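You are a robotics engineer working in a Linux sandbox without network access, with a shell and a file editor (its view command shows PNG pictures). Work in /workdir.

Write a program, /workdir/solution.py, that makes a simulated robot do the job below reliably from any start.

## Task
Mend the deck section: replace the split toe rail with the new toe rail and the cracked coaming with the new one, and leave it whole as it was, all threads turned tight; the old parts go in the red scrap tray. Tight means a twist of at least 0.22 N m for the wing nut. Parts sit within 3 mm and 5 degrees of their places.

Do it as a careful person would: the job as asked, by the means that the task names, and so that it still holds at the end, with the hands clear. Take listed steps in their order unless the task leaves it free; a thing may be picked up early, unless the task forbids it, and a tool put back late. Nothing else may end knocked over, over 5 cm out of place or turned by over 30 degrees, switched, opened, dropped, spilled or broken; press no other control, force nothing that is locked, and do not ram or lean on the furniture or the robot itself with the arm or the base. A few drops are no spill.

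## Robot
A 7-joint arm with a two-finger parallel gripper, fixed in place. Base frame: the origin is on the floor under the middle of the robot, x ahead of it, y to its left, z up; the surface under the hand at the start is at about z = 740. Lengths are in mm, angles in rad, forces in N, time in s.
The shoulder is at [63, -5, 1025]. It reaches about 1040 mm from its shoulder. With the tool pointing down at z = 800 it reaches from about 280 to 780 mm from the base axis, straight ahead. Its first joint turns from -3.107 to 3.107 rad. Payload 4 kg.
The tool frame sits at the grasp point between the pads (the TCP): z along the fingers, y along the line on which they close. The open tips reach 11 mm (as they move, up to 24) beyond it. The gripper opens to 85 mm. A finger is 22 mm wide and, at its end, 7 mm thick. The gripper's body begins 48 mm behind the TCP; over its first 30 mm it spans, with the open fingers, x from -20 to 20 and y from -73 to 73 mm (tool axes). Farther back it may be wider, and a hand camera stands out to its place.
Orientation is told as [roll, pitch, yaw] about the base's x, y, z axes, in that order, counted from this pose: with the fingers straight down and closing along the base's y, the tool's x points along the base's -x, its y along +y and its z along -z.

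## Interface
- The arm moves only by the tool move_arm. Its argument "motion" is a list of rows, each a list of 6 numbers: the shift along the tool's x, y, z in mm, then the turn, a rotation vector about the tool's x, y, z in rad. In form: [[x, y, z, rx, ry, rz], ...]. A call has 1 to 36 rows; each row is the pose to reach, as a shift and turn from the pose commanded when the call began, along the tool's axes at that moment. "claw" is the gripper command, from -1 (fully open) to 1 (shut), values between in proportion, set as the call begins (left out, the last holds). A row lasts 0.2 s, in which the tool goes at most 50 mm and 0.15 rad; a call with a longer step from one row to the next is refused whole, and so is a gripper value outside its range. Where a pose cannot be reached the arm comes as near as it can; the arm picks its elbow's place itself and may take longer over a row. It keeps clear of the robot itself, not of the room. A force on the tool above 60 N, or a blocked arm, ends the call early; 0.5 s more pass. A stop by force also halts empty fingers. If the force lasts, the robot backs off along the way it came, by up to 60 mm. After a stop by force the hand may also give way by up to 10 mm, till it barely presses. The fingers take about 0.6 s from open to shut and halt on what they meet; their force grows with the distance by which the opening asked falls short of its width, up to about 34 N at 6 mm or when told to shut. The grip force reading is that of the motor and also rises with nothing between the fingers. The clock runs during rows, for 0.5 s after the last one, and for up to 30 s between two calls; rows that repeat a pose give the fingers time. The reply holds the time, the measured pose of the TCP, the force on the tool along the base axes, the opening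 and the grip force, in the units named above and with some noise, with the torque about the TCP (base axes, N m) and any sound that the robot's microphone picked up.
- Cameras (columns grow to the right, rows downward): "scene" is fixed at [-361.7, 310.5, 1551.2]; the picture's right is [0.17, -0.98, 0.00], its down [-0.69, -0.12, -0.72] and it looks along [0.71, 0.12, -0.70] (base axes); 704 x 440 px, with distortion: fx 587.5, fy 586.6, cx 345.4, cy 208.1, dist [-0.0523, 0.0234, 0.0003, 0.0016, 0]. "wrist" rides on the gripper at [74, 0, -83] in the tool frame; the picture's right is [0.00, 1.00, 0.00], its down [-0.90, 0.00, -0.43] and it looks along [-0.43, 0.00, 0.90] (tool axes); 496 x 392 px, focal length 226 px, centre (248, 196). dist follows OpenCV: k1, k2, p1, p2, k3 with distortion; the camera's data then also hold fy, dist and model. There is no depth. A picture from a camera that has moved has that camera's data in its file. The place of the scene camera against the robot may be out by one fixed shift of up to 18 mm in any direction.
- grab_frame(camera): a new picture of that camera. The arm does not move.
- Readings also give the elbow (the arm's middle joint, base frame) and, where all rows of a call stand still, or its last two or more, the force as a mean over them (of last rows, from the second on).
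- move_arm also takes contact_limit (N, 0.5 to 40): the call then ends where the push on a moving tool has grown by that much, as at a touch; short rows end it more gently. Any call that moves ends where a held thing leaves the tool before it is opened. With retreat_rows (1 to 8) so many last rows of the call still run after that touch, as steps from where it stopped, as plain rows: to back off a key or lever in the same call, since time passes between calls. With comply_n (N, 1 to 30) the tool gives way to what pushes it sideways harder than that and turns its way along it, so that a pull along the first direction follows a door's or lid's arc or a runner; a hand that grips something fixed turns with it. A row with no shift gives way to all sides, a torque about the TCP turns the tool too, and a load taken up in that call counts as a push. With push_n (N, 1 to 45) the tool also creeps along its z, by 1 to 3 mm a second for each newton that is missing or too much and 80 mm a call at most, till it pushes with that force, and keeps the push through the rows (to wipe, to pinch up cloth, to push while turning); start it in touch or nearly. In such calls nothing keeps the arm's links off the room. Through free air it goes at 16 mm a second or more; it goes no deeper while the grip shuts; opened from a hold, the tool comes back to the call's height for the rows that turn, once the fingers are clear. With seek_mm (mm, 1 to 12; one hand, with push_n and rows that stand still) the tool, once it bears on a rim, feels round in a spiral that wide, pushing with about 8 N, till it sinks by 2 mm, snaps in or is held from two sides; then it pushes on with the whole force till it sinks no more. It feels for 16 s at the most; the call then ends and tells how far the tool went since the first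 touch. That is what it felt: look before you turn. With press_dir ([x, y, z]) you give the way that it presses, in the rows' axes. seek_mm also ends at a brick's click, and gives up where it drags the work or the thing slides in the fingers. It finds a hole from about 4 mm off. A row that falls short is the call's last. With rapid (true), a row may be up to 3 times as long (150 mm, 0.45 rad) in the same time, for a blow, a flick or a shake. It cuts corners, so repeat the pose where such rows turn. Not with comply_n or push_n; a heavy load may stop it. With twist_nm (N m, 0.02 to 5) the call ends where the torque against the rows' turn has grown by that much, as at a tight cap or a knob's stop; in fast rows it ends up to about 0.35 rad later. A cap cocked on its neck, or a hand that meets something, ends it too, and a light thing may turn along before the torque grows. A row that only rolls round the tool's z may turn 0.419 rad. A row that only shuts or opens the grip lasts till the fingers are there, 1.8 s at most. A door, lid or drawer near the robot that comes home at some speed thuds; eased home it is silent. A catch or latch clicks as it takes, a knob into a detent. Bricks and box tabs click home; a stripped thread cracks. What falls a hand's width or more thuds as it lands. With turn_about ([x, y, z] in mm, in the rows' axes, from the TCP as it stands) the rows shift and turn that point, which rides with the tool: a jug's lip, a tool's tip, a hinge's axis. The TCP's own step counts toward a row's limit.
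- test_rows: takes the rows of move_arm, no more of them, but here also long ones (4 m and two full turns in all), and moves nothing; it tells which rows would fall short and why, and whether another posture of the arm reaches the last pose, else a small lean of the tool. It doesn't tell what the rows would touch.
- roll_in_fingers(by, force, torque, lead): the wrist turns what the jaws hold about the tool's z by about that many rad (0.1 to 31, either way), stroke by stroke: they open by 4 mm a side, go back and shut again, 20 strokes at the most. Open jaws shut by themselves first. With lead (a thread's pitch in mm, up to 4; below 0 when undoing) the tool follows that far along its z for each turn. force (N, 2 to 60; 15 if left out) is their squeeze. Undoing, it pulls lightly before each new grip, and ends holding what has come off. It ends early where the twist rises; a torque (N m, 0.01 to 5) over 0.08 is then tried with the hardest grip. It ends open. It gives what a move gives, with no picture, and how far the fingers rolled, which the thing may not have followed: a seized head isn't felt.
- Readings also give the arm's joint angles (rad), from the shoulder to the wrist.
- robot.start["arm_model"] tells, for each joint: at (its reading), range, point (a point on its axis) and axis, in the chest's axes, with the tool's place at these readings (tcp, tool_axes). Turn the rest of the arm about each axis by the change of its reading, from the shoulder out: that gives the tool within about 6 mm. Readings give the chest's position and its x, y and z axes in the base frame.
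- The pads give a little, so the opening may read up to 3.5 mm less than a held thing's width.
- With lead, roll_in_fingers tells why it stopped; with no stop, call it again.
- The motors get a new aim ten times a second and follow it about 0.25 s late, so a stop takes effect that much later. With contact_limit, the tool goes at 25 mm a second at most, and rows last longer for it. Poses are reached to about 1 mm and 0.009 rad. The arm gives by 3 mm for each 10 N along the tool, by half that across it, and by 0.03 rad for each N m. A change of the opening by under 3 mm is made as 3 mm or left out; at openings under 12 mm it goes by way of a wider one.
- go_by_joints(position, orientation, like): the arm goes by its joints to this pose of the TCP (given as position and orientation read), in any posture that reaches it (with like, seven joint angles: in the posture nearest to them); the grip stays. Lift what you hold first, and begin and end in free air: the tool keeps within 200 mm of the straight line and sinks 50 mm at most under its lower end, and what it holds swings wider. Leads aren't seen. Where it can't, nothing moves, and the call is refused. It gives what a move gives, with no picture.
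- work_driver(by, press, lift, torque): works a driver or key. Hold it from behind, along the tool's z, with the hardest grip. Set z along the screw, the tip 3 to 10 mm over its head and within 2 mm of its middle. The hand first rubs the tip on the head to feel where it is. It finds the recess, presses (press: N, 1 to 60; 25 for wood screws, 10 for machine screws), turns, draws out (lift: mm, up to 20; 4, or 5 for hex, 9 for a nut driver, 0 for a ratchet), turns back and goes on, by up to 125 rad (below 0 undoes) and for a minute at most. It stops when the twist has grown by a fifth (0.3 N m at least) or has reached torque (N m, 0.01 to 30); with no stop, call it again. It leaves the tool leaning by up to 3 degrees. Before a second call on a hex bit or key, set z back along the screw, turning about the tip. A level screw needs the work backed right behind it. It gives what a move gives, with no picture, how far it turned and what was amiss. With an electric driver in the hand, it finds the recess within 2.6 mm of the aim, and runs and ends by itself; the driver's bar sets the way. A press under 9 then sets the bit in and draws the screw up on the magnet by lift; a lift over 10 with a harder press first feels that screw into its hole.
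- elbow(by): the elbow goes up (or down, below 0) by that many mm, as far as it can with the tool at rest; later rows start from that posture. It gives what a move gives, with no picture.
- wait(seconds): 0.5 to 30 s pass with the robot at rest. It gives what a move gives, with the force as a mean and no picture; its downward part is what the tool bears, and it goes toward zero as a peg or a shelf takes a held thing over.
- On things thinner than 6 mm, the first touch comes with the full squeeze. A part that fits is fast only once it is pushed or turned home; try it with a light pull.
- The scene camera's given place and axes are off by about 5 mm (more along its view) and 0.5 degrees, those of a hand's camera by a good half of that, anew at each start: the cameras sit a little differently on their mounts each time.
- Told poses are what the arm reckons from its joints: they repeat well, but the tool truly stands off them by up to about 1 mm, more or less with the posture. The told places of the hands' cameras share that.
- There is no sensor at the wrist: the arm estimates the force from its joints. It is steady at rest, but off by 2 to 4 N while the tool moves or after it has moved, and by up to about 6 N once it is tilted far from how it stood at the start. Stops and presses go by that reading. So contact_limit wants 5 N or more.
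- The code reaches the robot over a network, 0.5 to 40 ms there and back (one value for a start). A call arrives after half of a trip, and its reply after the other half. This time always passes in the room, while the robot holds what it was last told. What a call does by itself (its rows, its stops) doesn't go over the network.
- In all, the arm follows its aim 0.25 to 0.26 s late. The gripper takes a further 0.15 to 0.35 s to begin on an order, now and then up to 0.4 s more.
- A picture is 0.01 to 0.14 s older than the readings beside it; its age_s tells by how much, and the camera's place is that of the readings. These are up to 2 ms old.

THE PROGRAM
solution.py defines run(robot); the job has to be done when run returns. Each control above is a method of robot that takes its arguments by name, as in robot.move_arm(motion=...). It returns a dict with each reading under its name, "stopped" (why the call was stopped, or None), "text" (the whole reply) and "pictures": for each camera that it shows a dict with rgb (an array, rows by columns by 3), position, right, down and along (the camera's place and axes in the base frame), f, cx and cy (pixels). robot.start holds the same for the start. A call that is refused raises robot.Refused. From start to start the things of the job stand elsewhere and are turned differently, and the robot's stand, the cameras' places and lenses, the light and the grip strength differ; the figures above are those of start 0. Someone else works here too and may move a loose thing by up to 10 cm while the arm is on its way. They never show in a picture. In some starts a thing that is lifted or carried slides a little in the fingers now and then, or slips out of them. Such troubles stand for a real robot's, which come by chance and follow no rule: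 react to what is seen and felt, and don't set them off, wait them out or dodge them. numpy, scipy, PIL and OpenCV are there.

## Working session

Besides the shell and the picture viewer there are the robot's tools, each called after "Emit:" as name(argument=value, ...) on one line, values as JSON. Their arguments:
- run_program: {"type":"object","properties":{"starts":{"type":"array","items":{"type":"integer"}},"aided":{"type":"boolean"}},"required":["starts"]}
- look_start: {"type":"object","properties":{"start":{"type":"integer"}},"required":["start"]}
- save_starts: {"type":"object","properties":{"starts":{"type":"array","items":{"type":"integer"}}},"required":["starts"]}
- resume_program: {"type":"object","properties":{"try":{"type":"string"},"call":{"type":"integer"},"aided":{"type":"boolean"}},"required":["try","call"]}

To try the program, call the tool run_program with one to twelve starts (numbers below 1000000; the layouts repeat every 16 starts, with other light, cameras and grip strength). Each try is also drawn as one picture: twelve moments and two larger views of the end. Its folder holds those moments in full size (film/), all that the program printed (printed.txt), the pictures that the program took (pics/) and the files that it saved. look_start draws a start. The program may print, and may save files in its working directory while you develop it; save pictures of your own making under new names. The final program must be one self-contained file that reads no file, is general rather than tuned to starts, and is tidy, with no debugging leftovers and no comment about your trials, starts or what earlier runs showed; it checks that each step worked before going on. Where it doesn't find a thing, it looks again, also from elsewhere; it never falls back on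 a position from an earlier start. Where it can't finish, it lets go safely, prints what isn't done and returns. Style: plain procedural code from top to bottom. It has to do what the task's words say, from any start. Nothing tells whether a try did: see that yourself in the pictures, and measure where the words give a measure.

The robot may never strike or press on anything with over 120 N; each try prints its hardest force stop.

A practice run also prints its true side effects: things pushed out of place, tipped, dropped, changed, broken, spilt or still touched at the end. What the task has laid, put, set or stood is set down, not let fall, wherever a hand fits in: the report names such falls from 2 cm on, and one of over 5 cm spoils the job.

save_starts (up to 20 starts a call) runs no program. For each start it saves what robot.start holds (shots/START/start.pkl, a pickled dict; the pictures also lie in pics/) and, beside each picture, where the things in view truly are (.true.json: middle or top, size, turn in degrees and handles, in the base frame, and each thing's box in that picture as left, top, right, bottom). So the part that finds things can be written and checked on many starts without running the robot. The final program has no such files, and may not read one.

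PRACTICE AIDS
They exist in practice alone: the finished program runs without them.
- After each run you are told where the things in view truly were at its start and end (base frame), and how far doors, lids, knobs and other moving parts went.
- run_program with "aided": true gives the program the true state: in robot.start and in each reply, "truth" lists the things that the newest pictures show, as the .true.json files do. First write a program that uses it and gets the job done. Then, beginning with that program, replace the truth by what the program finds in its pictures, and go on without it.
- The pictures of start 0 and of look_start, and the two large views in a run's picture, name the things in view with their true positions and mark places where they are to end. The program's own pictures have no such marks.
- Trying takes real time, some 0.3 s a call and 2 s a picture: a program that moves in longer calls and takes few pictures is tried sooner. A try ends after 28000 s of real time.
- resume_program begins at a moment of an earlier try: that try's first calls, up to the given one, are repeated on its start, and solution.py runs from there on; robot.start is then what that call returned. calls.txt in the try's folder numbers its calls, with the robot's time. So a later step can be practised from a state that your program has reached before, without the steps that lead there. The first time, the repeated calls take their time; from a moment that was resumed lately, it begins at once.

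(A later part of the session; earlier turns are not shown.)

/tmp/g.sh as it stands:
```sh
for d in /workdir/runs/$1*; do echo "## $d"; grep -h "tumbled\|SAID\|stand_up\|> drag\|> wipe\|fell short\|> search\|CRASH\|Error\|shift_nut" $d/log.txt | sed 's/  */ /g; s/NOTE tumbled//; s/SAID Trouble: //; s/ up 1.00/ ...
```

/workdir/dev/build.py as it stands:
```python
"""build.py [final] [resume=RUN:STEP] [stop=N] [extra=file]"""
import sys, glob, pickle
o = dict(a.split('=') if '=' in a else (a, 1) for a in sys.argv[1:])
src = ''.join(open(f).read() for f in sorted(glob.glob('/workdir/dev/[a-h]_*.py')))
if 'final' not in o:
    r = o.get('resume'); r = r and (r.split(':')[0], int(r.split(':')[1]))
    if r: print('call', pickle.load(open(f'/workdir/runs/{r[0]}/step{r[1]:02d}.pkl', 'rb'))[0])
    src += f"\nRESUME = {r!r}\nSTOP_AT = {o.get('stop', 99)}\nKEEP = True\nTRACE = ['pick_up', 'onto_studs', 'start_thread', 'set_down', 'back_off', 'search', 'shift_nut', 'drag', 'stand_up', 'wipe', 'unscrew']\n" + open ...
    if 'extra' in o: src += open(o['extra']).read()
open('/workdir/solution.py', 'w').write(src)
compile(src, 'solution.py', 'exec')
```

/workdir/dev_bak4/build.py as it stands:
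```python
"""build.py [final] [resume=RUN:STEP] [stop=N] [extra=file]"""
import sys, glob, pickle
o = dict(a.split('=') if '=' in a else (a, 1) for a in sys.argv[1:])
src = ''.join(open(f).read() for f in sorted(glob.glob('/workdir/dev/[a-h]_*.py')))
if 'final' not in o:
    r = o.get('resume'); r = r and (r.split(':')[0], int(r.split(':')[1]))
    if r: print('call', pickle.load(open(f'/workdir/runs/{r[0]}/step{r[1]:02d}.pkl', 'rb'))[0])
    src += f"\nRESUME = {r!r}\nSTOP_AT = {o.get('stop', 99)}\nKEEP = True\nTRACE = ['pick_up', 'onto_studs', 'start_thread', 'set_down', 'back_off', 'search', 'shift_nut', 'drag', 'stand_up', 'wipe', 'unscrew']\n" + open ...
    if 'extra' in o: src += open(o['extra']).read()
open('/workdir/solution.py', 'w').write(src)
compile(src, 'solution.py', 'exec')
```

```bash
cd /workdir; cat dev/a_motion.py dev/b_world.py
```

```text
"""Mend the deck section: change the toe rail and the coaming, and bolt it all down again.

Lengths are in mm and angles in rad. A hand pose is [x, y, z, roll, lean, yaw]; a positive lean
raises the wrist camera. The deck's frame has x along the rails and y from toe rail to coaming.
"""
import functools
import itertools

import cv2
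import numpy as np
from scipy.ndimage import maximum_filter1d
from scipy.spatial.transform import Rotation

PI = np.pi
UP = np.array([0.0, 0.0, 1.0])
TOOL_DOWN = np.diag([-1.0, 1.0, -1.0])
SHOULDER = np.array([60.0, 0.0, 1025.0])
UPPER_ARM, FOREARM = 421.0, 314.0
ARM_SPAN = 728.0
WRIST_LENGTH = 310.0
CAMERA_IN_TOOL = np.array([75.0, 0.0, -85.0])
FULL_OPENING = 85.0
TABLE = 740.0
# What is known as the job goes on: the state of the robot, and each thing's frame and size as it lies.
S, PLACES, SIZES = {}, {}, {}


class Trouble(Exception):
    """A step went wrong; the text says what."""


# ---------------------------------------------------------------- geometry

def spin(vector):
    return cv2.Rodrigues(np.array(vector, float))[0]


def turned(yaw):
    return spin([0, 0, yaw])


def frame(place, axes=np.eye(3)):
    return np.vstack([np.c_[axes, place], [0, 0, 0, 1]])


def moved(where, points):
    return np.asarray(points) @ where[:3, :3].T + where[:3, 3]


def nudged(where, change):
    """The frame shifted and turned along its own axes."""
    return where @ frame(change[:3], spin(change[3:]))


def facing(where, like):
    """The frame, or the same turned end for end, whichever points as the other does."""
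    return where if where[:, 0] @ like[:, 0] > 0 else nudged(where, [0, 0, 0, 0, 0, PI])


def upright(where):
    return where[2, 2] > 0.95


def lattice(*axes):
    return np.stack(np.meshgrid(*axes, indexing='ij'), -1).reshape(-1, len(axes))


def spaced(low, high, gap):
    return np.linspace(low, high, int(np.ceil(abs(high - low) / gap)) + 1)


def axes_of(pose):
    return turned(pose[5]) @ spin([0, pose[4], 0]) @ spin([pose[3], 0, 0]) @ TOOL_DOWN


def wrap(angle, period=2 * PI):
    return (angle + period / 2) % period - period / 2


def heading(vector):
    return np.arctan2(vector[1], vector[0])


def pose_of(place, axes):
    """The hand pose with these axes, its yaw counted so that the last joint stays in range."""
    roll, lean, yaw = Rotation.from_matrix(axes @ TOOL_DOWN).as_euler('xyz')
    outward = heading(place - SHOULDER) - PI
    return np.r_[place, roll, lean, outward + wrap(yaw - outward)]


def tool_frame(pose):
    return frame(pose[:3], axes_of(pose))


def pose_at(where):
    return pose_of(where[:3, 3], where[:3, :3])


def hand(place, yaw, lean=0.0):
    return pose_of(np.array(place, float), axes_of([0, 0, 0, 0, lean, yaw]))


def raised(pose, height):
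    return pose + np.r_[0, 0, height, 0, 0, 0]


def backed(pose, distance):
    """The pose, drawn back upward in the way that leaves each finger on its side of a thing."""
    _, across, along = axes_of(pose).T
    way = UP - across[2] * across - 0.05 * along
    return pose + np.r_[distance * way / np.linalg.norm(way), 0, 0, 0]


def wrist_of(pose):
    """Where the wrist is, seen from the shoulder."""
    return pose[:3] - WRIST_LENGTH * axes_of(pose)[:, 2] - SHOULDER


def overreach(pose):
    """By about how much the pose is too far for the arm or for its wrist."""
    return max(np.linalg.norm(wrist_of(pose)) - ARM_SPAN, 300 * (wrist_joints(pose)[0] - 1.95))


def wrist_joints(pose):
    """What the last two joints read at this pose when the elbow is up."""
    wrist = wrist_of(pose)
    span = np.linalg.norm(wrist)
    bend = np.arccos(np.clip((span ** 2 + FOREARM ** 2 - UPPER_ARM ** 2) / (2 * span * FOREARM), -1, 1))
    slope, azimuth = np.arcsin(wrist[2] / span) - bend, heading(wrist)
    forearm = np.array([np.cos(slope) * np.cos(azimuth), np.cos(slope) * np.sin(azimuth), np.sin(slope)])
    forearm, plain = forearm @ axes_of(pose), pose[5] - azimuth + PI
    off = wrap(heading(forearm) - plain)
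    return np.arccos(forearm[2]) * np.sign(np.cos(off)), plain + off


def wrist_twist(pose):
    return wrist_joints(pose)[1]


def cramped(pose):
    """Whether the pose is too near the robot, or asks for a wrist that is all but straight."""
    wrist = wrist_of(pose)
    return (np.linalg.norm(pose[:2]) < 290 or np.linalg.norm(wrist) < 265 or np.linalg.norm(wrist[:2]) < 170
            or wrist_joints(pose)[0] < 0.35)


def in_reach(pose):
    return overreach(pose) <= 0 and not cramped(pose) and abs(wrist_twist(pose)) < 2.7


def drawn_in(pose):
    """The pose, moved toward the robot or away from it as far as the arm's reach asks."""
    pose = np.array(pose, float)
    inward = np.r_[SHOULDER[:2] - pose[:2], 0, 0, 0, 0]
    inward *= 3 / np.linalg.norm(inward)
    while overreach(pose) > 0 and not cramped(pose):
        pose += inward
    while cramped(pose) and overreach(pose) < -4:
        pose -= inward
    return pose


# ---------------------------------------------------------------- moving the arm

def take_readings(reply):
    """Keeps the measured pose, its yaw counted on from the pose last aimed at."""
    now = np.r_[reply['position'], reply['orientation']].astype(float)
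    now[5] = S['aim'][5] + wrap(now[5] - S['aim'][5])
    S.update(now=now, width=reply['gripper_width'], stopped=reply['stopped'] or '',
             joints=reply['joint angles'])
    held = S['held']
    if held:
        PLACES[held] = tool_frame(now) @ np.linalg.inv(S['grasp'])
        if 'left the tool' in S['stopped'] or S['width'] < 2:
            S.update(held=None, aim=now.copy())
            S['fallen'].add(held)
            raise Trouble('the %s slipped out of the fingers' % held)


def rows_for(poses):
    """The poses as shifts and turns from the present aim, along the tool's axes."""
    start, axes, rows = S['aim'], axes_of(S['aim']), []
    for pose in poses:
        turn = Rotation.from_matrix(axes.T @ axes_of(pose)).as_rotvec()
        if rows and np.linalg.norm(turn - rows[-1][3:]) > PI:
            turn *= 1 - 2 * PI / np.linalg.norm(turn)
        rows.append([float(x) for x in np.r_[axes.T @ (pose[:3] - start[:3]), turn]])
    return rows


def send(poses, opening=None, **options):
    """Runs through the poses, one to a row, and keeps track of the pose that the arm aims at."""
    S['in view'] = None
    if opening is not None:
        options['claw'] = float(np.clip(1 - 2 * opening / FULL_OPENING, -1, 1))
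    poses = [np.array(pose, float) for pose in poses]
    while poses:
        start = S['aim']
        count = 1 + max(i for i in range(min(36, len(poses)))
                        if i == 0 or all(abs(p[5] - start[5]) < PI + 0.01 for p in poses[:i + 1]))
        batch, poses = poses[:count], poses[count:]
        reply = S['robot'].move_arm(motion=rows_for(batch), **options)
        S['aim'] = (start + batch[-1]) / 2
        take_readings(reply)
        S['aim'] = batch[-1]
        if "on the row's line" in S['stopped']:
            weight = np.array([1, 1, 1, 100, 100, 100])
            line, gone = (batch[-1] - start) * weight, (S['now'] - start) * weight
            S['aim'] = start + (batch[-1] - start) * (gone @ line) / (line @ line)
        elif S['stopped'] or 'out of reach' in reply['text']:
            S.update(aim=S['now'].copy(), stopped=S['stopped'] or 'out of reach')
        if S['stopped']:
            return False
    return True


def path(*goals, step=45.0, swing=0.14, start=None):
    """Rows from the present aim through the goals, on straight lines."""
    poses, last = [], S['aim'] if start is None else start
    for goal in goals:
        change = goal - last
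        count = max(1, np.linalg.norm(change[:3]) / step, np.abs(change[3:]).sum() / swing)
        count = int(np.ceil(count - 1e-6))
        poses += [last + change * (i + 1) / count for i in range(count)]
        last = goal
    return poses


def go(*goals, step=45.0, **options):
    return send(path(*goals, step=step), **options)


def set_opening(width):
    send([S['aim']], opening=width)


# ---------------------------------------------------------------- the things, as boxes

DECK, TRAY = 'deck', 'scrap tray'
OLD_RAIL, NEW_RAIL, TRACK = 'split toe rail', 'new toe rail', 'sheet track'
OLD_COAMING, NEW_COAMING, CAP = 'cracked coaming', 'new coaming', 'coaming cap'
NUTS = ['wing nut %d' % number for number in (1, 2, 3, 4)]
BARS = [OLD_RAIL, NEW_RAIL, TRACK, OLD_COAMING, NEW_COAMING, CAP]
SHAPES = {DECK: (370, 190, 42), TRAY: (175, 355, 35), TRACK: (270, 24, 10), CAP: (320, 30, 12),
          OLD_RAIL: (320, 32, 38), NEW_RAIL: (320, 32, 38),
          OLD_COAMING: (320, 24, 84), NEW_COAMING: (320, 24, 84), **dict.fromkeys(NUTS, (41, 17, 21))}
# Where the middle of each part belongs, seen from the middle of the deck.
SEATS = {OLD_RAIL: (0, -57, 40), NEW_RAIL: (0, -57, 40), TRACK: (0, -57, 64),
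         OLD_COAMING: (0, 53, 63), NEW_COAMING: (0, 53, 63), CAP: (0, 53, 111),
         NUTS[0]: (100, -57, 79.5), NUTS[1]: (-100, -57, 79.5),
         NUTS[2]: (100, 53, 127.5), NUTS[3]: (-100, 53, 127.5)}
HOLE_AT = 100.0
HOLE_RADIUS = 5.0
STUD_SPARE = 14.0
THREAD = 8.0
LYING = 1.71
TRAY_FLOOR = 4.0
MAP_CELL = 4.0
MAP_CORNER = np.array([-520.0, -700.0])
MAP_SHAPE = (400, 470)


def lay(name, sideways):
    """Takes the bar to lie on its side from now on, or to stand; the z of its frame points up in both cases."""
    SIZES[name] = np.array(SHAPES[name], float)[[0, 2, 1] if sideways else [0, 1, 2]]


def on_side(name):
    return SIZES[name][1] != SHAPES[name][1]


def lies_flat(name):
    """Whether the bar is one that, as it lies now, all but fills the open jaws."""
    return SIZES[name][1] > FULL_OPENING - 5


def seat(name):
    return PLACES[DECK] @ frame(SEATS[name])


def on_stud(nut):
    return np.abs(PLACES[nut] - seat(nut))[:3, 3].max() < THREAD + 2 and upright(PLACES[nut])


def stud_top(name):
    """Height of the studs that this part sits on."""
    return seat(NUTS[0] if SEATS[name][1] < 0 else NUTS[2])[2, 3] - SIZES[NUTS[0]][2] / 2 + STUD_SPARE


def skin(name, gap=10.0):
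    """Points on the faces of a thing's box, in its own frame."""
    half = SIZES[name] / 2
    points = lattice(*[spaced(-h, h, gap) for h in half])
    return points[(np.abs(points) > half - 0.01).any(1)]


def footprint(name, gap):
    """Points on the underside of a thing's box, in its own frame."""
    length, width, height = SIZES[name] / 2
    return lattice(spaced(-length, length, gap), spaced(-width, width, gap), [-height])


def boxes_of(name):
    """Middle and size of the boxes that make up a thing, in its own frame."""
    length, width, height = SIZES[name]
    if name == TRAY:
        return ([((0, 0, (TRAY_FLOOR - height) / 2), (length, width, TRAY_FLOOR))]
                + [((side * (length / 2 - 4), 0, 0), (6, width - 2, height)) for side in (-1, 1)]
                + [((0, side * (width / 2 - 4), 0), (length - 2, 6, height)) for side in (-1, 1)])
    boxes = [((0, 0, 0), SIZES[name])]
    if name == DECK:
        boxes += [((x, 0, -10), (46, 232, 22)) for x in (-130, 130)]
        for x, y, z in (SEATS[nut] for nut in NUTS):
            top = z - SIZES[NUTS[0]][2] / 2 + STUD_SPARE
            boxes.append(((x, y, top / 2), (8, 8, top)))
    return boxes


def entry(starts, ways, margin=0.0, skip=()):
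    """How far along each ray it first enters a known thing; infinite where it meets none."""
    nearest = np.full(np.broadcast(starts, ways).shape[:-1], np.inf)
    for name, where in PLACES.items():
        if name in skip:
            continue
        start, way = (starts - where[:3, 3]) @ where[:3, :3], ways @ where[:3, :3]
        way = np.where(np.abs(way) < 1e-9, 1e-9, way)
        for middle, size in boxes_of(name):
            centre, half = (middle - start) / way, (np.array(size) / 2 + margin) / np.abs(way)
            near, far = (centre - half).max(-1), (centre + half).min(-1)
            nearest = np.where((near < far) & (far > 0), np.minimum(nearest, near), nearest)
    return nearest


def map_points(height):
    cells = lattice(np.arange(MAP_SHAPE[0]), np.arange(MAP_SHAPE[1]))
    return np.c_[MAP_CORNER + MAP_CELL * cells, np.full(len(cells), height)].reshape(*MAP_SHAPE, 3)


def on_map(layer, points):
    cells = np.rint((points[..., :2] - MAP_CORNER) / MAP_CELL).astype(int)
    cells = np.clip(cells, 0, np.array(MAP_SHAPE) - 1)
    return layer[cells[..., 0], cells[..., 1]]


def ground(points, margin=0.0, skip=(), clutter=True):
    """Height of what lies under each point, with all things grown sideways by the margin."""
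    above = points * [1, 1, 0] + 2000 * UP
    known = 2000 - entry(above, -UP, margin, skip) - margin
    return np.maximum(known, on_map(S['clutter'], points) if clutter else TABLE)


def tip_reach(opening):
    return np.interp(opening, [0, 17, 32, 50, 85], [24.0, 24.4, 23.6, 20.7, 10.7])


@functools.lru_cache(maxsize=None)
def hand_points(opening):
    """Points on the outside of the hand and its camera, in the tool frame."""
    gap, tip = opening / 2, tip_reach(opening)
    slabs = [(-11, 11, gap, gap + 8, tip), (-8, 8, gap, gap + 13, tip - 6), (-11, 11, gap, gap + 20, tip - 34),
             (-14, 14, gap, gap + 32, tip - 44), (-20, 20, 0, max(gap + 32, 50), -48),
             (-20, 20, 0, 73, -65), (-40, 40, 0, 45, -78), (45, 105, 0, 25, -62), (-42, 42, 0, 45, -130)]
    points = np.vstack([lattice(spaced(x0, x1, 12), spaced(y0, y1, 12), [z]) for x0, x1, y0, y1, z in slabs]
                       + [lattice([-46, 0, 46], [0, 23, 46], [-165, -200, -235, -270, -310])])
    return np.vstack([points, points * [1, -1, 1]])


def headroom(poses, points, margin, skip=()):
    """For each pose, how far the points that ride with the tool stay over what is under them."""
    riding = np.array([moved(tool_frame(pose), points) for pose in poses])
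    return (riding[..., 2] - ground(riding, margin, skip)).min(1)
```

```bash
cd /workdir; cat dev/f_job.py; cat dev/d_find.py
```

```text
# ---------------------------------------------------------------- the job

def on_table(name):
    return moved(PLACES[name], skin(name))[:, 2].max() < TABLE + SIZES[name][2] + 8


def in_tray(name):
    points = moved(np.linalg.inv(PLACES[TRAY]) @ PLACES[name], skin(name))
    return (np.abs(points[:, :2]) < SIZES[TRAY][:2] / 2 + 8).all() and points[:, 2].min() < 0


def seated(name):
    ends = lattice([-HOLE_AT, HOLE_AT], [0], [0])
    return np.abs(moved(PLACES[name], ends) - moved(facing(seat(name), PLACES[name]), ends)).max() < 4.5


def fetch(name, targets, second_best=()):
    """Finds the thing and picks it up for one of the targets, first moving it to where that can be done."""
    for _ in range(6):
        if name not in S['screwed']:
            locate(name)
        if name in NUTS and on_stud(name):
            unscrew(name)
            return targets[0]
        grips = grasps(name) if name in BARS or upright(PLACES[name]) else []
        if on_side(name) and name not in (OLD_RAIL, OLD_COAMING):
            if stand_up(name):
                continue
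        else:
            plan = plan_grasp(name, grips, targets) or plan_grasp(name, grips, second_best)
            if plan:
                return pick_up(name, plan)
        if name in NUTS:
            shift_nut(name)
            continue
        plan = plan_grasp(name, grips, both_ways(free_spots(name, PLACES[DECK][:3, 3], 6)))
        if plan:
            set_down(pick_up(name, plan))
        else:
            drag(name)
    raise Trouble('the %s does not come to lie where it can be gripped' % name)


def take_off_nut(nut):
    if nut not in S['screwed']:
        locate(nut)
    if not on_table(nut):
        strip = TRACK if nut in NUTS[:2] else CAP
        kept = free_spots(strip, seat(strip)[:3, 3], 1)
        fetch(nut, both_ways(free_spots(nut, seat(nut)[:3, 3], 4, *kept)))
        park(seat(nut)[:3, 3], *kept)
        locate(nut)
    if not on_table(nut):
        raise Trouble('the %s is not on the table' % nut)


def take_off_strip(name):
    locate(name)
    if not on_table(name):
        set_down(fetch(name, both_ways(free_spots(name, seat(name)[:3, 3], 4))))
        locate(name)
    if not on_table(name):
        raise Trouble('the %s is not on the table' % name)


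def scrap(name):
    if name in S['fallen']:
        locate(name)
    locate(TRAY)
    locate(name)
    if not in_tray(name) or (name not in S['rested'] and not on_side(name)
                             and plan_grasp(name, grasps(name), tray_spots(name))):
        target = fetch(name, tray_spots(name))
        within = np.linalg.inv(PLACES[TRAY]) @ target
        carry_to(target)
        if not (lies_flat(name) or recognise(S['view'], TRAY) or found_at(TRAY, PLACES[TRAY])):
            raise Trouble('the %s is not where it was' % TRAY)
        set_down(PLACES[TRAY] @ within)
        if lies_flat(name):
            S['fallen'].add(name)
        locate(name)
    if not in_tray(name):
        raise Trouble('the %s is not in the tray' % name)


def fit_bar(name):
    targets = both_ways([seat(name)])
    onto_studs(fetch(name, targets[:1], targets[1:]) if name in (TRACK, CAP) else fetch(name, targets))
    locate(name)
    if not seated(name):
        raise Trouble('the %s is not on its seat' % name)


def fit_nut_on(nut):
    targets = both_ways([seat(nut)])
    fetch(nut, targets)
    start_thread(nut, max(targets, key=lambda target: pose_at(target @ S['grasp'])[5]))
    tighten(nut)


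def steps():
    """The steps of the job in their order, each with the thing it deals with and the words for it."""
    for old, new, strip, nuts in ((OLD_RAIL, NEW_RAIL, TRACK, NUTS[:2]), (OLD_COAMING, NEW_COAMING, CAP, NUTS[2:])):
        yield from [(take_off_nut, nut, 'take off the %s') for nut in nuts]
        yield take_off_strip, strip, 'take off the %s'
        yield scrap, old, 'put the %s in the tray'
        yield fit_bar, new, 'fit the %s'
        yield fit_bar, strip, 'put the %s back'
        yield from [(fit_nut_on, nut, 'screw the %s on tight') for nut in nuts]
    yield from [(scrap, old, 'see that the %s is in the tray') for old in (OLD_RAIL, OLD_COAMING)]


def back_off():
    """Frees the hand after a step went wrong; what it still holds is set down first."""
    if S['held']:
        park(S['aim'][:3])
    set_opening(max(TURNING_GAP, S['width'] + 10))
    go(drawn_in(backed(S['aim'], 50)))


def give_up():
    """Lowers what the hand may still hold until it stands, lets go of it and draws back."""
    if S['held']:
        lower(S['aim'][2] - TABLE, 8, step=5)
        let_go()
    back_off()


def attempt(action, *things, tries=6):
    """Runs the action, backing off and starting it anew after each trouble; tells whether it came through."""
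    for count in range(tries):
        try:
            if count:
                back_off()
            action(*things)
            return True
        except (Trouble, S['robot'].Refused) as trouble:
            print('Trouble: %s.' % trouble)
    return False


def begin(robot):
    start = robot.start
    PLACES.clear()
    SIZES.update({name: np.array(shape, float) for name, shape in SHAPES.items()})
    S.clear()
    S.update(robot=robot, held=None, screwed=set(NUTS), fallen=set(), doubted=set(), rested={}, felt={},
             struck=[], mount=np.zeros(6), clutter=np.full(MAP_SHAPE, TABLE), table=np.zeros(MAP_SHAPE, np.uint8),
             aim=pose_of(np.array(start['position'], float), axes_of([0, 0, 0, *start['orientation']])))
    take_readings(start)


def run(robot):
    begin(robot)
    left = list(steps())
    if attempt(survey, tries=2):
        while left and attempt(*left[0][:2]):
            del left[0]
    if left:
        attempt(give_up, tries=1)
    attempt(travel, high_pose(0.6, 0.3), tries=2)
    for _, name, words in left:
        print('Not done: %s.' % (words % name))
    if not left:
        print('The deck section is mended.')


# ---------------------------------------------------------------- getting about

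def pivoted(angle):
    """The held thing's frame in the tool's frame, had it tipped this far between the pads."""
    pads = frame([0, 0, 10])
    return pads @ frame(np.zeros(3), spin([0, angle, 0])) @ np.linalg.inv(pads) @ np.linalg.inv(S['grasp'])


def riding_points():
    """The hand and what it holds, with room for that to tip, as points in the tool frame."""
    points = [hand_points(S['width'])]
    if S['held']:
        points += [moved(pivoted(angle), skin(S['held'], 16)) for angle in (-S['sway'], S['sway'])]
    return np.vstack(points)


def cleared(poses, margin):
    """The poses, raised over what lies under them and drawn into the arm's reach."""
    poses, points = np.array(poses), riding_points()
    for _ in range(3):
        poses[:, 2] += np.maximum(0, margin - headroom(poses, points, margin, [S['held']]))
        if all(overreach(pose) <= 0 and not cramped(pose) for pose in poses):
            break
        poses = np.array([drawn_in(pose) for pose in poses])
    return poses


def travel(goal, margin=12.0):
    """Goes to the pose through free air, over whatever is in the way and no higher than that needs."""
    if abs(S['joints'][2]) > 0.6:
        take_readings(S['robot'].elbow(by=300))
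    start, best = S['aim'], None
    stride = 1 if S['held'] else 2
    inward = np.r_[SHOULDER[:2] - (start + goal)[:2] / 2, 0, 0, 0, 0]
    for pull, share in itertools.product((0, 90), (0.5, 0, 1)):
        via = (start + goal) / 2 + pull * inward / np.linalg.norm(inward)
        via[5] = start[5] + share * (goal[5] - start[5])
        poses = cleared([start] + path(via, goal, step=23, swing=0.14 / stride), margin)
        heights = np.minimum(np.maximum.accumulate(poses[:, 2]), np.maximum.accumulate(poses[::-1, 2])[::-1])
        poses[:, 2] = maximum_filter1d(heights, 2 * stride + 1)
        cost = len(poses) + heights.max() / 8
        if best is None or cost < best[0]:
            best = cost, [drawn_in(pose) for pose in [*poses[:-1:stride], poses[-1]]]
        if heights.max() < max(start[2], goal[2], TABLE + 200) + 30:
            break
    if not go(*best[1], goal, step=30 if S['held'] else 48):
        raise Trouble('the arm was stopped on its way: ' + S['stopped'])
    S['aim'] = S['aim'] + 0.3 * (S['now'] - S['aim'])


def look_from(pose):
    travel(cleared([pose], 25)[0], 20)
    return snap()


def high_pose(azimuth, lean):
    return hand(SHOULDER + [470 * np.cos(azimuth), 470 * np.sin(azimuth), 95], azimuth - PI, lean)


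def pose_over(place, yaw, distance, lean=0.4):
    """A pose from which the camera sees the place at this distance, a little over the picture's middle."""
    axes = axes_of([0, 0, 0, 0, lean, yaw])
    return pose_of(place - axes @ (CAMERA_IN_TOOL + distance * np.array([-0.3, 0, 0.954])), axes)


def straighten_arm():
    """Brings the arm to its plain posture, elbow up and the last joint in the middle of its range."""
    for azimuth in (np.clip(heading(S['now'][:3] - SHOULDER), -0.1, 1.3), 0.9, 0.5, 0.1):
        pose = high_pose(azimuth, 0.3)
        try:
            reply = S['robot'].go_by_joints(position=list(pose[:3]), orientation=[0, pose[4], wrap(pose[5])],
                                            like=[azimuth, 0.2, 0, 1.3, 0, 1.3, 0])
        except S['robot'].Refused:
            continue
        S['aim'] = pose
        take_readings(reply)
        return
    go(high_pose(0.6, 0.3))


# ---------------------------------------------------------------- finding things

LEVEL = np.array([15, 15, 0, 0, 0, 0.1])
DECK_PARTS = [OLD_RAIL, TRACK, OLD_COAMING, CAP]


def lying_places(views, name):
    """Where the thing may lie, by its colour."""
    if name in NUTS:
        return brass_spots(views, name)
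    height = SIZES[name][2]
    return [place @ frame(-height / 2 * UP)
            for place in likely_places(views, name, TABLE + height, SIZES[name][1])]


def match(view, name):
    """Fits the thing to the view, and tells from 0 to 1 how well it fits; on a stud little else looks like a nut."""
    if name in NUTS:
        return fit_nut(view, name) + 0.12 * on_stud(name)
    rise = np.abs(PLACES[name][2, :3]).clip(0, 1)
    return fit([view], [name], np.r_[15 * np.sqrt(1 - rise ** 2), 0.1 * rise]) * has_colour(view, name)


def recognise(view, name):
    """How well the view shows the thing near its last known place, which is then put right; else 0."""
    last = PLACES[name]
    quality = match(view, name)
    if quality > 0.54:
        rested = S['rested'].get(name)
        if name in NUTS and rested is not None and np.linalg.norm(rested[:3, 3] - PLACES[name][:3, 3]) < 2.5:
            PLACES[name][:3, 3] = rested[:3, 3]
        return quality
    for place in lying_places([view], name)[:4]:
        if np.linalg.norm(place[:2, 3] - last[:2, 3]) < (40 if name in NUTS else 150):
            PLACES[name] = facing(place, last)
            quality = match(view, name)
            if quality > (0.54 if name in NUTS else 0.65):
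                return quality
    PLACES[name] = last
    return 0


def look_at(name, afresh=False):
    """Takes a picture from where the most of the thing's place shows; afresh, from another side than now."""
    where, options = PLACES[name], []
    distance = 170 if name in NUTS else 340 if name == TRAY else 290 + SIZES[name][2] / 2
    points = moved(where, skin(name, 14) * [1.1, 1.5, 1.02])
    view = dict(S['view'], open=past_fingers(S['view']['open'].shape, S['width']))
    for turn, lean in itertools.product(np.arange(4) * PI / 2, (0.4, 0.15, 0.7)):
        pose = cleared([pose_over(where[:3, 3], heading(where[:, 0]) + turn, distance, lean)], 25)[0]
        view['camera'] = tool_frame(pose) @ S['eye']
        far = np.linalg.norm(view['camera'][:3, 3] - where[:3, 3]) / distance
        swing = abs(pose[5] - S['aim'][5])
        cost = (far + abs(lean - 0.4) + 0.08 * swing + 0.06 * abs(wrist_twist(pose)) + 9 * (afresh and swing < 0.8)
                - 4 * in_sight(view, points, [name]).mean() + 9 * (abs(wrist_twist(pose)) > 2.5))
        options.append((cost, len(options), pose))
    return look_from(min(options)[2])


def views_of(place, distance, sides):
    place = np.r_[place[:2], TABLE + 30]
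    return [look_from(pose_over(place, heading(place - SHOULDER) - PI + yaw, distance, lean)) for yaw, lean in sides]


def found_tumbled(name):
    """Looks from all sides at the place of a bar that has fallen, and tells whether it lies round there."""
    set_opening(FULL_OPENING)
    views, last = [], PLACES[name]
    for yaws in ((-2.3, -0.8, 0.8, 2.3), (1.55, 0, -1.55)):
        near = PLACES[name][:3, 3]
        views += views_of(near, 350, [(yaw, -0.15) for yaw in yaws])
        quality = fit_tumbled(views, name, near)
        PLACES[name] = facing(PLACES[name], last)
        if quality > 0.88:
            break
    S['match'] = min(quality, 1)
    return quality > 0.65


def found_at(name, place):
    """Looks closely at this place, from two sides if in doubt, and tells whether the thing is there."""
    PLACES[name] = place
    if name in BARS and name in S['fallen']:
        return found_tumbled(name)
    S['match'] = recognise(look_at(name), name)
    if S['match'] < 0.62:
        S['match'] = recognise(look_at(name, afresh=True), name) or S['match']
    return S['match'] > 0.56


def search(name, views, last, tried):
    """Goes through the places where these views may show the thing, until it is found."""
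    PLACES.pop(name, None)
    places = lying_places(views, name)
    if name in NUTS:
        order = [rank + np.linalg.norm(place[:2, 3] - last[:2, 3]) / 40 for rank, place in enumerate(places)]
        places = [places[index] for index in np.argsort(order)]
    for place in [place for place in places if all(np.abs(place - other).max() > 12 for other in tried)][:5]:
        tried.append(place)
        if found_at(name, place if last is None else facing(place, last)):
            return True
    PLACES.pop(name, None)
    return False


def sweeps():
    """Gives ever more views of the table from high up."""
    views = []
    for lean, azimuths in ((0.3, (1.4, 0.65, -0.1)), (0.65, (-0.7, 0.1, 0.9, 1.7)), (0.1, (1.9, 1.0, 0.3, -0.6))):
        views = views + [look_from(high_pose(azimuth, lean)) for azimuth in azimuths]
        outline_table(views)
        yield views


def search_views(last):
    """Gives views round the last known place, then of the whole table, then close ones all round the deck."""
    if last is not None:
        yield views_of(last[:3, 3], 320, ((-PI / 2, 0.2), (0, 0.7), (PI / 2, 0.2)))
    yield from sweeps()
    for place in moved(PLACES[DECK], lattice([0, -260, 260], [0, 170, -130], [0])):
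        yield views_of(place, 260, ((-0.8, 0.25), (0.8, 0.25)))


def locate(name):
    """Finds the thing anew, where it was last known or elsewhere."""
    if S['in view'] == name:
        return
    last, tried = PLACES.get(name), []
    guesses = [] if last is None else [last]
    if name in S['fallen']:
        rested = S['rested'].pop(name, last)
        if name in NUTS:
            guesses = [facing(guess, last) for guess in (seat(name) @ frame(THREAD * UP), rested)
                       if guess is not last and np.linalg.norm(guess[:2, 3] - last[:2, 3]) < 25]
    if not (any(found_at(name, guess) for guess in guesses)
            or any(search(name, views, last, tried) for views in search_views(last))):
        PLACES.update({} if last is None else {name: last})
        S['fallen'].add(name)
        raise Trouble('the %s was not found' % name)
    S['fallen'].discard(name)
    S['in view'] = name


def set_deck(where):
    PLACES[DECK] = where
    PLACES.update({name: seat(name) for name in DECK_PARTS + NUTS})


def find_deck(views):
    """Finds the deck by its yellow cap, and from close views of it also how the camera truly sits."""
    for place in likely_places(views, CAP, TABLE + 138, SIZES[CAP][1]):
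        fits = []
        for flip in (0, PI):
            set_deck(nudged(place, [0, 0, -SIZES[CAP][2] / 2, 0, 0, flip]) @ frame(-np.array(SEATS[CAP])))
            fits.append((fit(views, [DECK] + DECK_PARTS, LEVEL, reaches=(8, 6, 4, 3)), flip, PLACES[DECK]))
        set_deck(max(fits)[2])
        close = [look_from(pose_at(PLACES[DECK] @ tool_frame(np.array(pose))))
                 for pose in ([60, -57, 180, 0, 0, PI], [0, 0, 240, 0, 0, -PI / 2],
                              [0, -57, 220, 0, 0.35, -PI / 2], [-60, -57, 180, 0, 0, 0])]
        for depth in (0, -8, 8):
            S['mount'] = np.r_[0, 0, depth, 0, 0, 0.0]
            set_deck(max(fits)[2])
            if fit(close, [DECK] + DECK_PARTS, LEVEL, np.r_[3, 3, 7, [0.006] * 3], (10, 8, 6, 4, 3, 2, 2)) > 0.7:
                set_deck(PLACES[DECK])
                return close
    S['mount'] = np.zeros(6)
    PLACES.clear()
    return []


def survey():
    """Finds the deck, the tray and the new parts, and maps the rest of the table."""
    straighten_arm()
    for views in sweeps():
        for name in (TRAY, NEW_RAIL, NEW_COAMING):
            for place in lying_places(views, name)[:1]:
                PLACES[name] = place
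        close = find_deck(views)
        if close:
            break
    else:
        raise Trouble('the deck was not found')
    map_table(views + close)
    for name in (TRAY, NEW_RAIL, NEW_COAMING):
        locate(name)
        close.append(S['view'])
    map_table(views + close)
```

```bash
cd /workdir; python dev/build.py && echo built; diff dev_bak4/a_motion.py dev/a_motion.py; diff dev_bak4/b_world.py dev/b_world.py
```

```text
built
46a47,50
> def on_stud(nut):
>     return np.abs(PLACES[nut] - seat(nut))[:3, 3].max() < THREAD + 2 and upright(PLACES[nut])
> 
> 
122c126
<     slabs = [(-11, 11, gap, gap + 8, tip), (-11, 11, gap, gap + 20, tip - 34),
---
>     slabs = [(-11, 11, gap, gap + 8, tip), (-8, 8, gap, gap + 13, tip - 6), (-11, 11, gap, gap + 20, tip - 34),
```

Emit:
run_program(starts=[75,11,67,68,73,79], aided=true)

```text
start 75: the program ran to its end; ended at 1585 s after 867 calls; force stops 0; side effects: none; picture: runs/050_start75/film.png
truly, at the start (base frame, mm): new toe rail middle [371.0, 610.0, 759.0], turned 37.0 degrees; sheet track middle [436.0, 366.0, 825.0], turned -45.0 degrees; new coaming middle [221.0, 778.0, 782.0], turned -72.0 degrees; coaming cap middle [514.0, 443.0, 872.0], turned -45.0 degrees; wing nut middle [366.0, 436.0, 840.0], turned -45.0 degrees; wing nut middle [507.0, 295.0, 840.0], turned -45.0 degrees; wing nut middle [443.0, 514.0, 888.0], turned -45.0 degrees; wing nut middle [585.0, 373.0, 888.0], turned -45.0 degrees; split toe rail middle [436.0, 366.0, 801.0], turned -45.0 degrees; cracked coaming middle [514.0, 443.0, 824.0], turned -45.0 degrees; red scrap tray top [725.0, 209.0, 744.0], turned -45.0 degrees
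truly, at the end (base frame, mm): new toe rail middle [437.0, 366.0, 801.0], turned -45.0 degrees; sheet track middle [436.0, 366.0, 825.0], turned -45.0 degrees; new coaming middle [515.0, 443.0, 824.0], turned -45.0 degrees; coaming cap middle [515.0, 444.0, 872.0], turned -45.0 degrees; wing nut middle [366.0, 436.0, 840.0], turned 88.0 degrees; wing nut middle [507.0, 295.0, 840.0], turned -87.0 degrees; wing nut middle [443.0, 514.0, 888.0], turned 91.0 degrees; wing nut middle [585.0, 373.0, 888.0], turned 94.0 degrees; split toe rail middle [699.0, 234.0, 763.0], turned -135.0 degrees; cracked coaming middle [750.0, 185.0, 786.0], turned -135.0 degrees; red scrap tray top [725.0, 209.0, 744.0], turned -45.0 degrees
Trouble: the split toe rail slipped out of the fingers.
The deck section is mended.

start 11: the program ran to its end; ended at 1597 s after 847 calls; force stops 0; side effects: none; picture: runs/050_start11/film.png
truly, at the start (base frame, mm): new toe rail middle [371.0, 610.0, 759.0], turned 37.0 degrees; sheet track middle [436.0, 366.0, 825.0], turned -45.0 degrees; new coaming middle [221.0, 778.0, 782.0], turned -72.0 degrees; coaming cap middle [514.0, 443.0, 872.0], turned -45.0 degrees; wing nut middle [366.0, 436.0, 840.0], turned -45.0 degrees; wing nut middle [507.0, 295.0, 840.0], turned -45.0 degrees; wing nut middle [443.0, 514.0, 888.0], turned -45.0 degrees; wing nut middle [585.0, 373.0, 888.0], turned -45.0 degrees; split toe rail middle [436.0, 366.0, 801.0], turned -45.0 degrees; cracked coaming middle [514.0, 443.0, 824.0], turned -45.0 degrees; red scrap tray top [725.0, 209.0, 744.0], turned -45.0 degrees
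truly, at the end (base frame, mm): new toe rail middle [436.0, 366.0, 801.0], turned -45.0 degrees; sheet track middle [437.0, 366.0, 825.0], turned -45.0 degrees; new coaming middle [515.0, 444.0, 824.0], turned -45.0 degrees; coaming cap middle [515.0, 443.0, 872.0], turned -45.0 degrees; wing nut middle [366.0, 436.0, 840.0], turned 94.0 degrees; wing nut middle [507.0, 295.0, 840.0], turned -96.0 degrees; wing nut middle [443.0, 514.0, 888.0], turned 89.0 degrees; wing nut middle [585.0, 373.0, 888.0], turned 101.0 degrees; split toe rail middle [701.0, 234.0, 763.0], turned -135.0 degrees; cracked coaming middle [750.0, 183.0, 786.0], turned -135.0 degrees; red scrap tray top [725.0, 209.0, 744.0], turned -45.0 degrees
Trouble: the new coaming slipped out of the fingers.
The deck section is mended.

start 67: the program ran to its end; ended at 1516 s after 824 calls; force stops 0; side effects: none; picture: runs/050_start67/film.png
truly, at the start (base frame, mm): new toe rail middle [260.0, 457.0, 759.0], turned 37.0 degrees; sheet track middle [401.0, 260.0, 825.0], turned -45.0 degrees; new coaming middle [136.0, 624.0, 782.0], turned 57.0 degrees; coaming cap middle [479.0, 337.0, 872.0], turned -45.0 degrees; wing nut middle [330.0, 330.0, 840.0], turned -45.0 degrees; wing nut middle [472.0, 189.0, 840.0], turned -45.0 degrees; wing nut middle [408.0, 408.0, 888.0], turned -45.0 degrees; wing nut middle [549.0, 267.0, 888.0], turned -45.0 degrees; split toe rail middle [401.0, 260.0, 801.0], turned -45.0 degrees; cracked coaming middle [479.0, 337.0, 824.0], turned -45.0 degrees; red scrap tray top [689.0, 103.0, 744.0], turned -45.0 degrees
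truly, at the end (base frame, mm): new toe rail middle [401.0, 260.0, 801.0], turned -45.0 degrees; sheet track middle [401.0, 259.0, 825.0], turned -45.0 degrees; new coaming middle [479.0, 337.0, 824.0], turned 135.0 degrees; coaming cap middle [478.0, 337.0, 872.0], turned -45.0 degrees; wing nut middle [330.0, 330.0, 840.0], turned 91.0 degrees; wing nut middle [472.0, 189.0, 840.0], turned -86.0 degrees; wing nut middle [408.0, 408.0, 888.0], turned 91.0 degrees; wing nut middle [549.0, 267.0, 888.0], turned 93.0 degrees; split toe rail middle [665.0, 129.0, 763.0], turned 45.0 degrees; cracked coaming middle [715.0, 77.0, 786.0], turned -135.0 degrees; red scrap tray top [689.0, 103.0, 744.0], turned -45.0 degrees
The deck section is mended.

start 68: the program ran to its end; ended at 1588 s after 876 calls; force stops 0; side effects: none; picture: runs/050_start68/film.png
truly, at the start (base frame, mm): new toe rail middle [181.0, 524.0, 759.0], turned -52.0 degrees; sheet track middle [401.0, 401.0, 825.0], turned -45.0 degrees; new coaming middle [302.0, 805.0, 782.0], turned 89.0 degrees; coaming cap middle [479.0, 479.0, 872.0], turned -45.0 degrees; wing nut middle [330.0, 472.0, 840.0], turned -45.0 degrees; wing nut middle [472.0, 330.0, 840.0], turned -45.0 degrees; wing nut middle [408.0, 549.0, 888.0], turned -45.0 degrees; wing nut middle [549.0, 408.0, 888.0], turned -45.0 degrees; split toe rail middle [401.0, 401.0, 801.0], turned -45.0 degrees; cracked coaming middle [479.0, 479.0, 824.0], turned -45.0 degrees; red scrap tray top [689.0, 244.0, 744.0], turned -45.0 degrees
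truly, at the end (base frame, mm): new toe rail middle [402.0, 401.0, 801.0], turned -45.0 degrees; sheet track middle [400.0, 401.0, 825.0], turned -45.0 degrees; new coaming middle [480.0, 478.0, 824.0], turned 135.0 degrees; coaming cap middle [480.0, 479.0, 872.0], turned -45.0 degrees; wing nut middle [330.0, 472.0, 840.0], turned 84.0 degrees; wing nut middle [472.0, 330.0, 840.0], turned -91.0 degrees; wing nut middle [408.0, 549.0, 888.0], turned 95.0 degrees; wing nut middle [549.0, 408.0, 888.0], turned -85.0 degrees; split toe rail middle [664.0, 270.0, 763.0], turned -135.0 degrees; cracked coaming middle [715.0, 218.0, 786.0], turned -135.0 degrees; red scrap tray top [689.0, 244.0, 744.0], turned -45.0 degrees; red scrap tray middle [689.0, 244.0, 757.0], turned -45.0 degrees
Trouble: the wing nut 2 slipped out of the fingers.
Trouble: the wing nut 2 slipped out of the fingers.
The deck section is mended.

start 73: the program ran to its end; ended at 1534 s after 821 calls; force stops 0; side effects: none; picture: runs/050_start73/film.png
truly, at the start (base frame, mm): new toe rail middle [406.0, 532.0, 759.0], turned 44.0 degrees; sheet track middle [507.0, 295.0, 825.0], turned -45.0 degrees; new coaming middle [350.0, 617.0, 782.0], turned -135.0 degrees; coaming cap middle [585.0, 373.0, 872.0], turned -45.0 degrees; wing nut middle [436.0, 366.0, 840.0], turned -45.0 degrees; wing nut middle [578.0, 224.0, 840.0], turned -45.0 degrees; wing nut middle [514.0, 443.0, 888.0], turned -45.0 degrees; wing nut middle [655.0, 302.0, 888.0], turned -45.0 degrees; split toe rail middle [507.0, 295.0, 801.0], turned -45.0 degrees; cracked coaming middle [585.0, 373.0, 824.0], turned -45.0 degrees; red scrap tray top [795.0, 138.0, 744.0], turned -45.0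 degrees
truly, at the end (base frame, mm): new toe rail middle [507.0, 295.0, 801.0], turned -45.0 degrees; sheet track middle [507.0, 295.0, 825.0], turned -45.0 degrees; new coaming middle [584.0, 374.0, 824.0], turned 135.0 degrees; coaming cap middle [584.0, 374.0, 872.0], turned -45.0 degrees; wing nut middle [436.0, 366.0, 840.0], turned 87.0 degrees; wing nut middle [578.0, 224.0, 840.0], turned 90.0 degrees; wing nut middle [514.0, 443.0, 888.0], turned 90.0 degrees; wing nut middle [655.0, 302.0, 888.0], turned 88.0 degrees; split toe rail middle [770.0, 164.0, 763.0], turned 45.0 degrees; cracked coaming middle [824.0, 116.0, 786.0], turned 46.0 degrees; red scrap tray top [796.0, 138.0, 744.0], turned -45.0 degrees
The deck section is mended.

start 79: the program ran to its end; ended at 1630 s after 897 calls; force stops 0; side effects: none; picture: runs/050_start79/film.png
truly, at the start (base frame, mm): new toe rail middle [636.0, 208.0, 759.0], turned 2.0 degrees; sheet track middle [567.0, 0.0, 825.0], turned -90.0 degrees; new coaming middle [634.0, 377.0, 782.0], turned -18.0 degrees; coaming cap middle [677.0, 0.0, 872.0], turned -90.0 degrees; wing nut middle [567.0, 100.0, 840.0], turned -90.0 degrees; wing nut middle [567.0, -100.0, 840.0], turned -90.0 degrees; wing nut middle [677.0, 100.0, 888.0], turned -90.0 degrees; wing nut middle [677.0, -100.0, 888.0], turned -90.0 degrees; split toe rail middle [567.0, 0.0, 801.0], turned -90.0 degrees; cracked coaming middle [677.0, 0.0, 824.0], turned -90.0 degrees; red scrap tray top [660.0, -315.0, 744.0], turned -90.0 degrees
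truly, at the end (base frame, mm): new toe rail middle [567.0, 1.0, 801.0], turned -90.0 degrees; sheet track middle [567.0, 1.0, 825.0], turned -90.0 degrees; new coaming middle [677.0, 1.0, 824.0], turned -90.0 degrees; coaming cap middle [678.0, 1.0, 872.0], turned -90.0 degrees; wing nut middle [567.0, 100.0, 840.0], turned 45.0 degrees; wing nut middle [567.0, -100.0, 840.0], turned 48.0 degrees; wing nut middle [677.0, 100.0, 888.0], turned 52.0 degrees; split toe rail middle [659.0, -279.0, 763.0], turned -180.0 degrees; cracked coaming middle [660.0, -350.0, 786.0], turned -180.0 degrees
Trouble: the sheet track slipped out of the fingers.
Trouble: the wing nut 3 slipped out of the fingers.
The deck section is mended.
```

```bash
cd /workdir; sh /tmp/g.sh 050; ls runs/050_start79; tail -5 runs/050_start79/log.txt | cut -c1-300
```

```text
## /workdir/runs/050_start11
629 the new coaming slipped out of the fingers. 0.0
645  new coaming 4 Q 0.97 side False at [-356.6 75.4 21. ] yaw -22 err [0.1 0.8 0. ] 0.3 tilt 0 3s
847 SAID The deck section is mended. 49.6
## /workdir/runs/050_start67
824 SAID The deck section is mended. 50.4
## /workdir/runs/050_start68
362 the wing nut 2 slipped out of the fingers. 0.0
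373 > search wing nut 2
377 > shift_nut wing nut 2
386 the wing nut 2 slipped out of the fingers. 0.0
391 > shift_nut wing nut 2
876 SAID The deck section is mended. 50.8
## /workdir/runs/050_start73
821 SAID The deck section is mended. 50.4
## /workdir/runs/050_start75
213 the split toe rail slipped out of the fingers. 0.0
229  split toe rail 4 Q 1.09 side False at [ -1.1 -57.7 40. ] yaw 0 err [-1.4 -0. 0. ] -0.0 tilt 0 3s
325 > search wing nut 1
867 SAID The deck section is mended. 50.4
## /workdir/runs/050_start79
186 the sheet track slipped out of the fingers. 0.0
202  sheet track 4 Q 1.06 side False at [ 35.4 -136.7 -16. ] yaw -2 err [-0.5 -1.9 0. ] 0.2 tilt 0 3s
237 > drag new toe rail
501 the wing nut 3 slipped out of the fingers. 0.0
514 > search wing nut 3
518 > shift_nut wing nut 3
535 > shift_nut wing nut 3
897 SAID The deck section is mended. 50.8
arm.pkl
calls.txt
film
film.png
log.txt
pics
printed.txt
solution.py
step00.pkl
step01.pkl
step02.pkl
step03.pkl
step04.pkl
step05.pkl
step06.pkl
step07.pkl
step08.pkl
step09.pkl
step10.pkl
step11.pkl
step12.pkl
step13.pkl
step14.pkl
step15.pkl
step16.pkl
step17.pkl
views.pkl
 890   1621  fit split toe rail q 1.00 at [278.8  34.2   2. ] yaw -90 up 1.00 err [ 1.1 -0.2  0. ] 0.5 tilt 0 
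 890   1621  === STEP 17 scrap cracked coaming
 893   1623  fit scrap tray q 1.00 at [315.7  34.7  -3.5] yaw -180 up 1.00 err [-0.7  1.5  0.5] 0.2 tilt 0 
 896   1625  fit cracked coaming q 1.00 at [350.6  35.1  25. ] yaw -90 up 1.00 err [1.2 0.6 0. ] 0.2 tilt 0 
 897   1630  SAID The deck section is mended. 50.8
```

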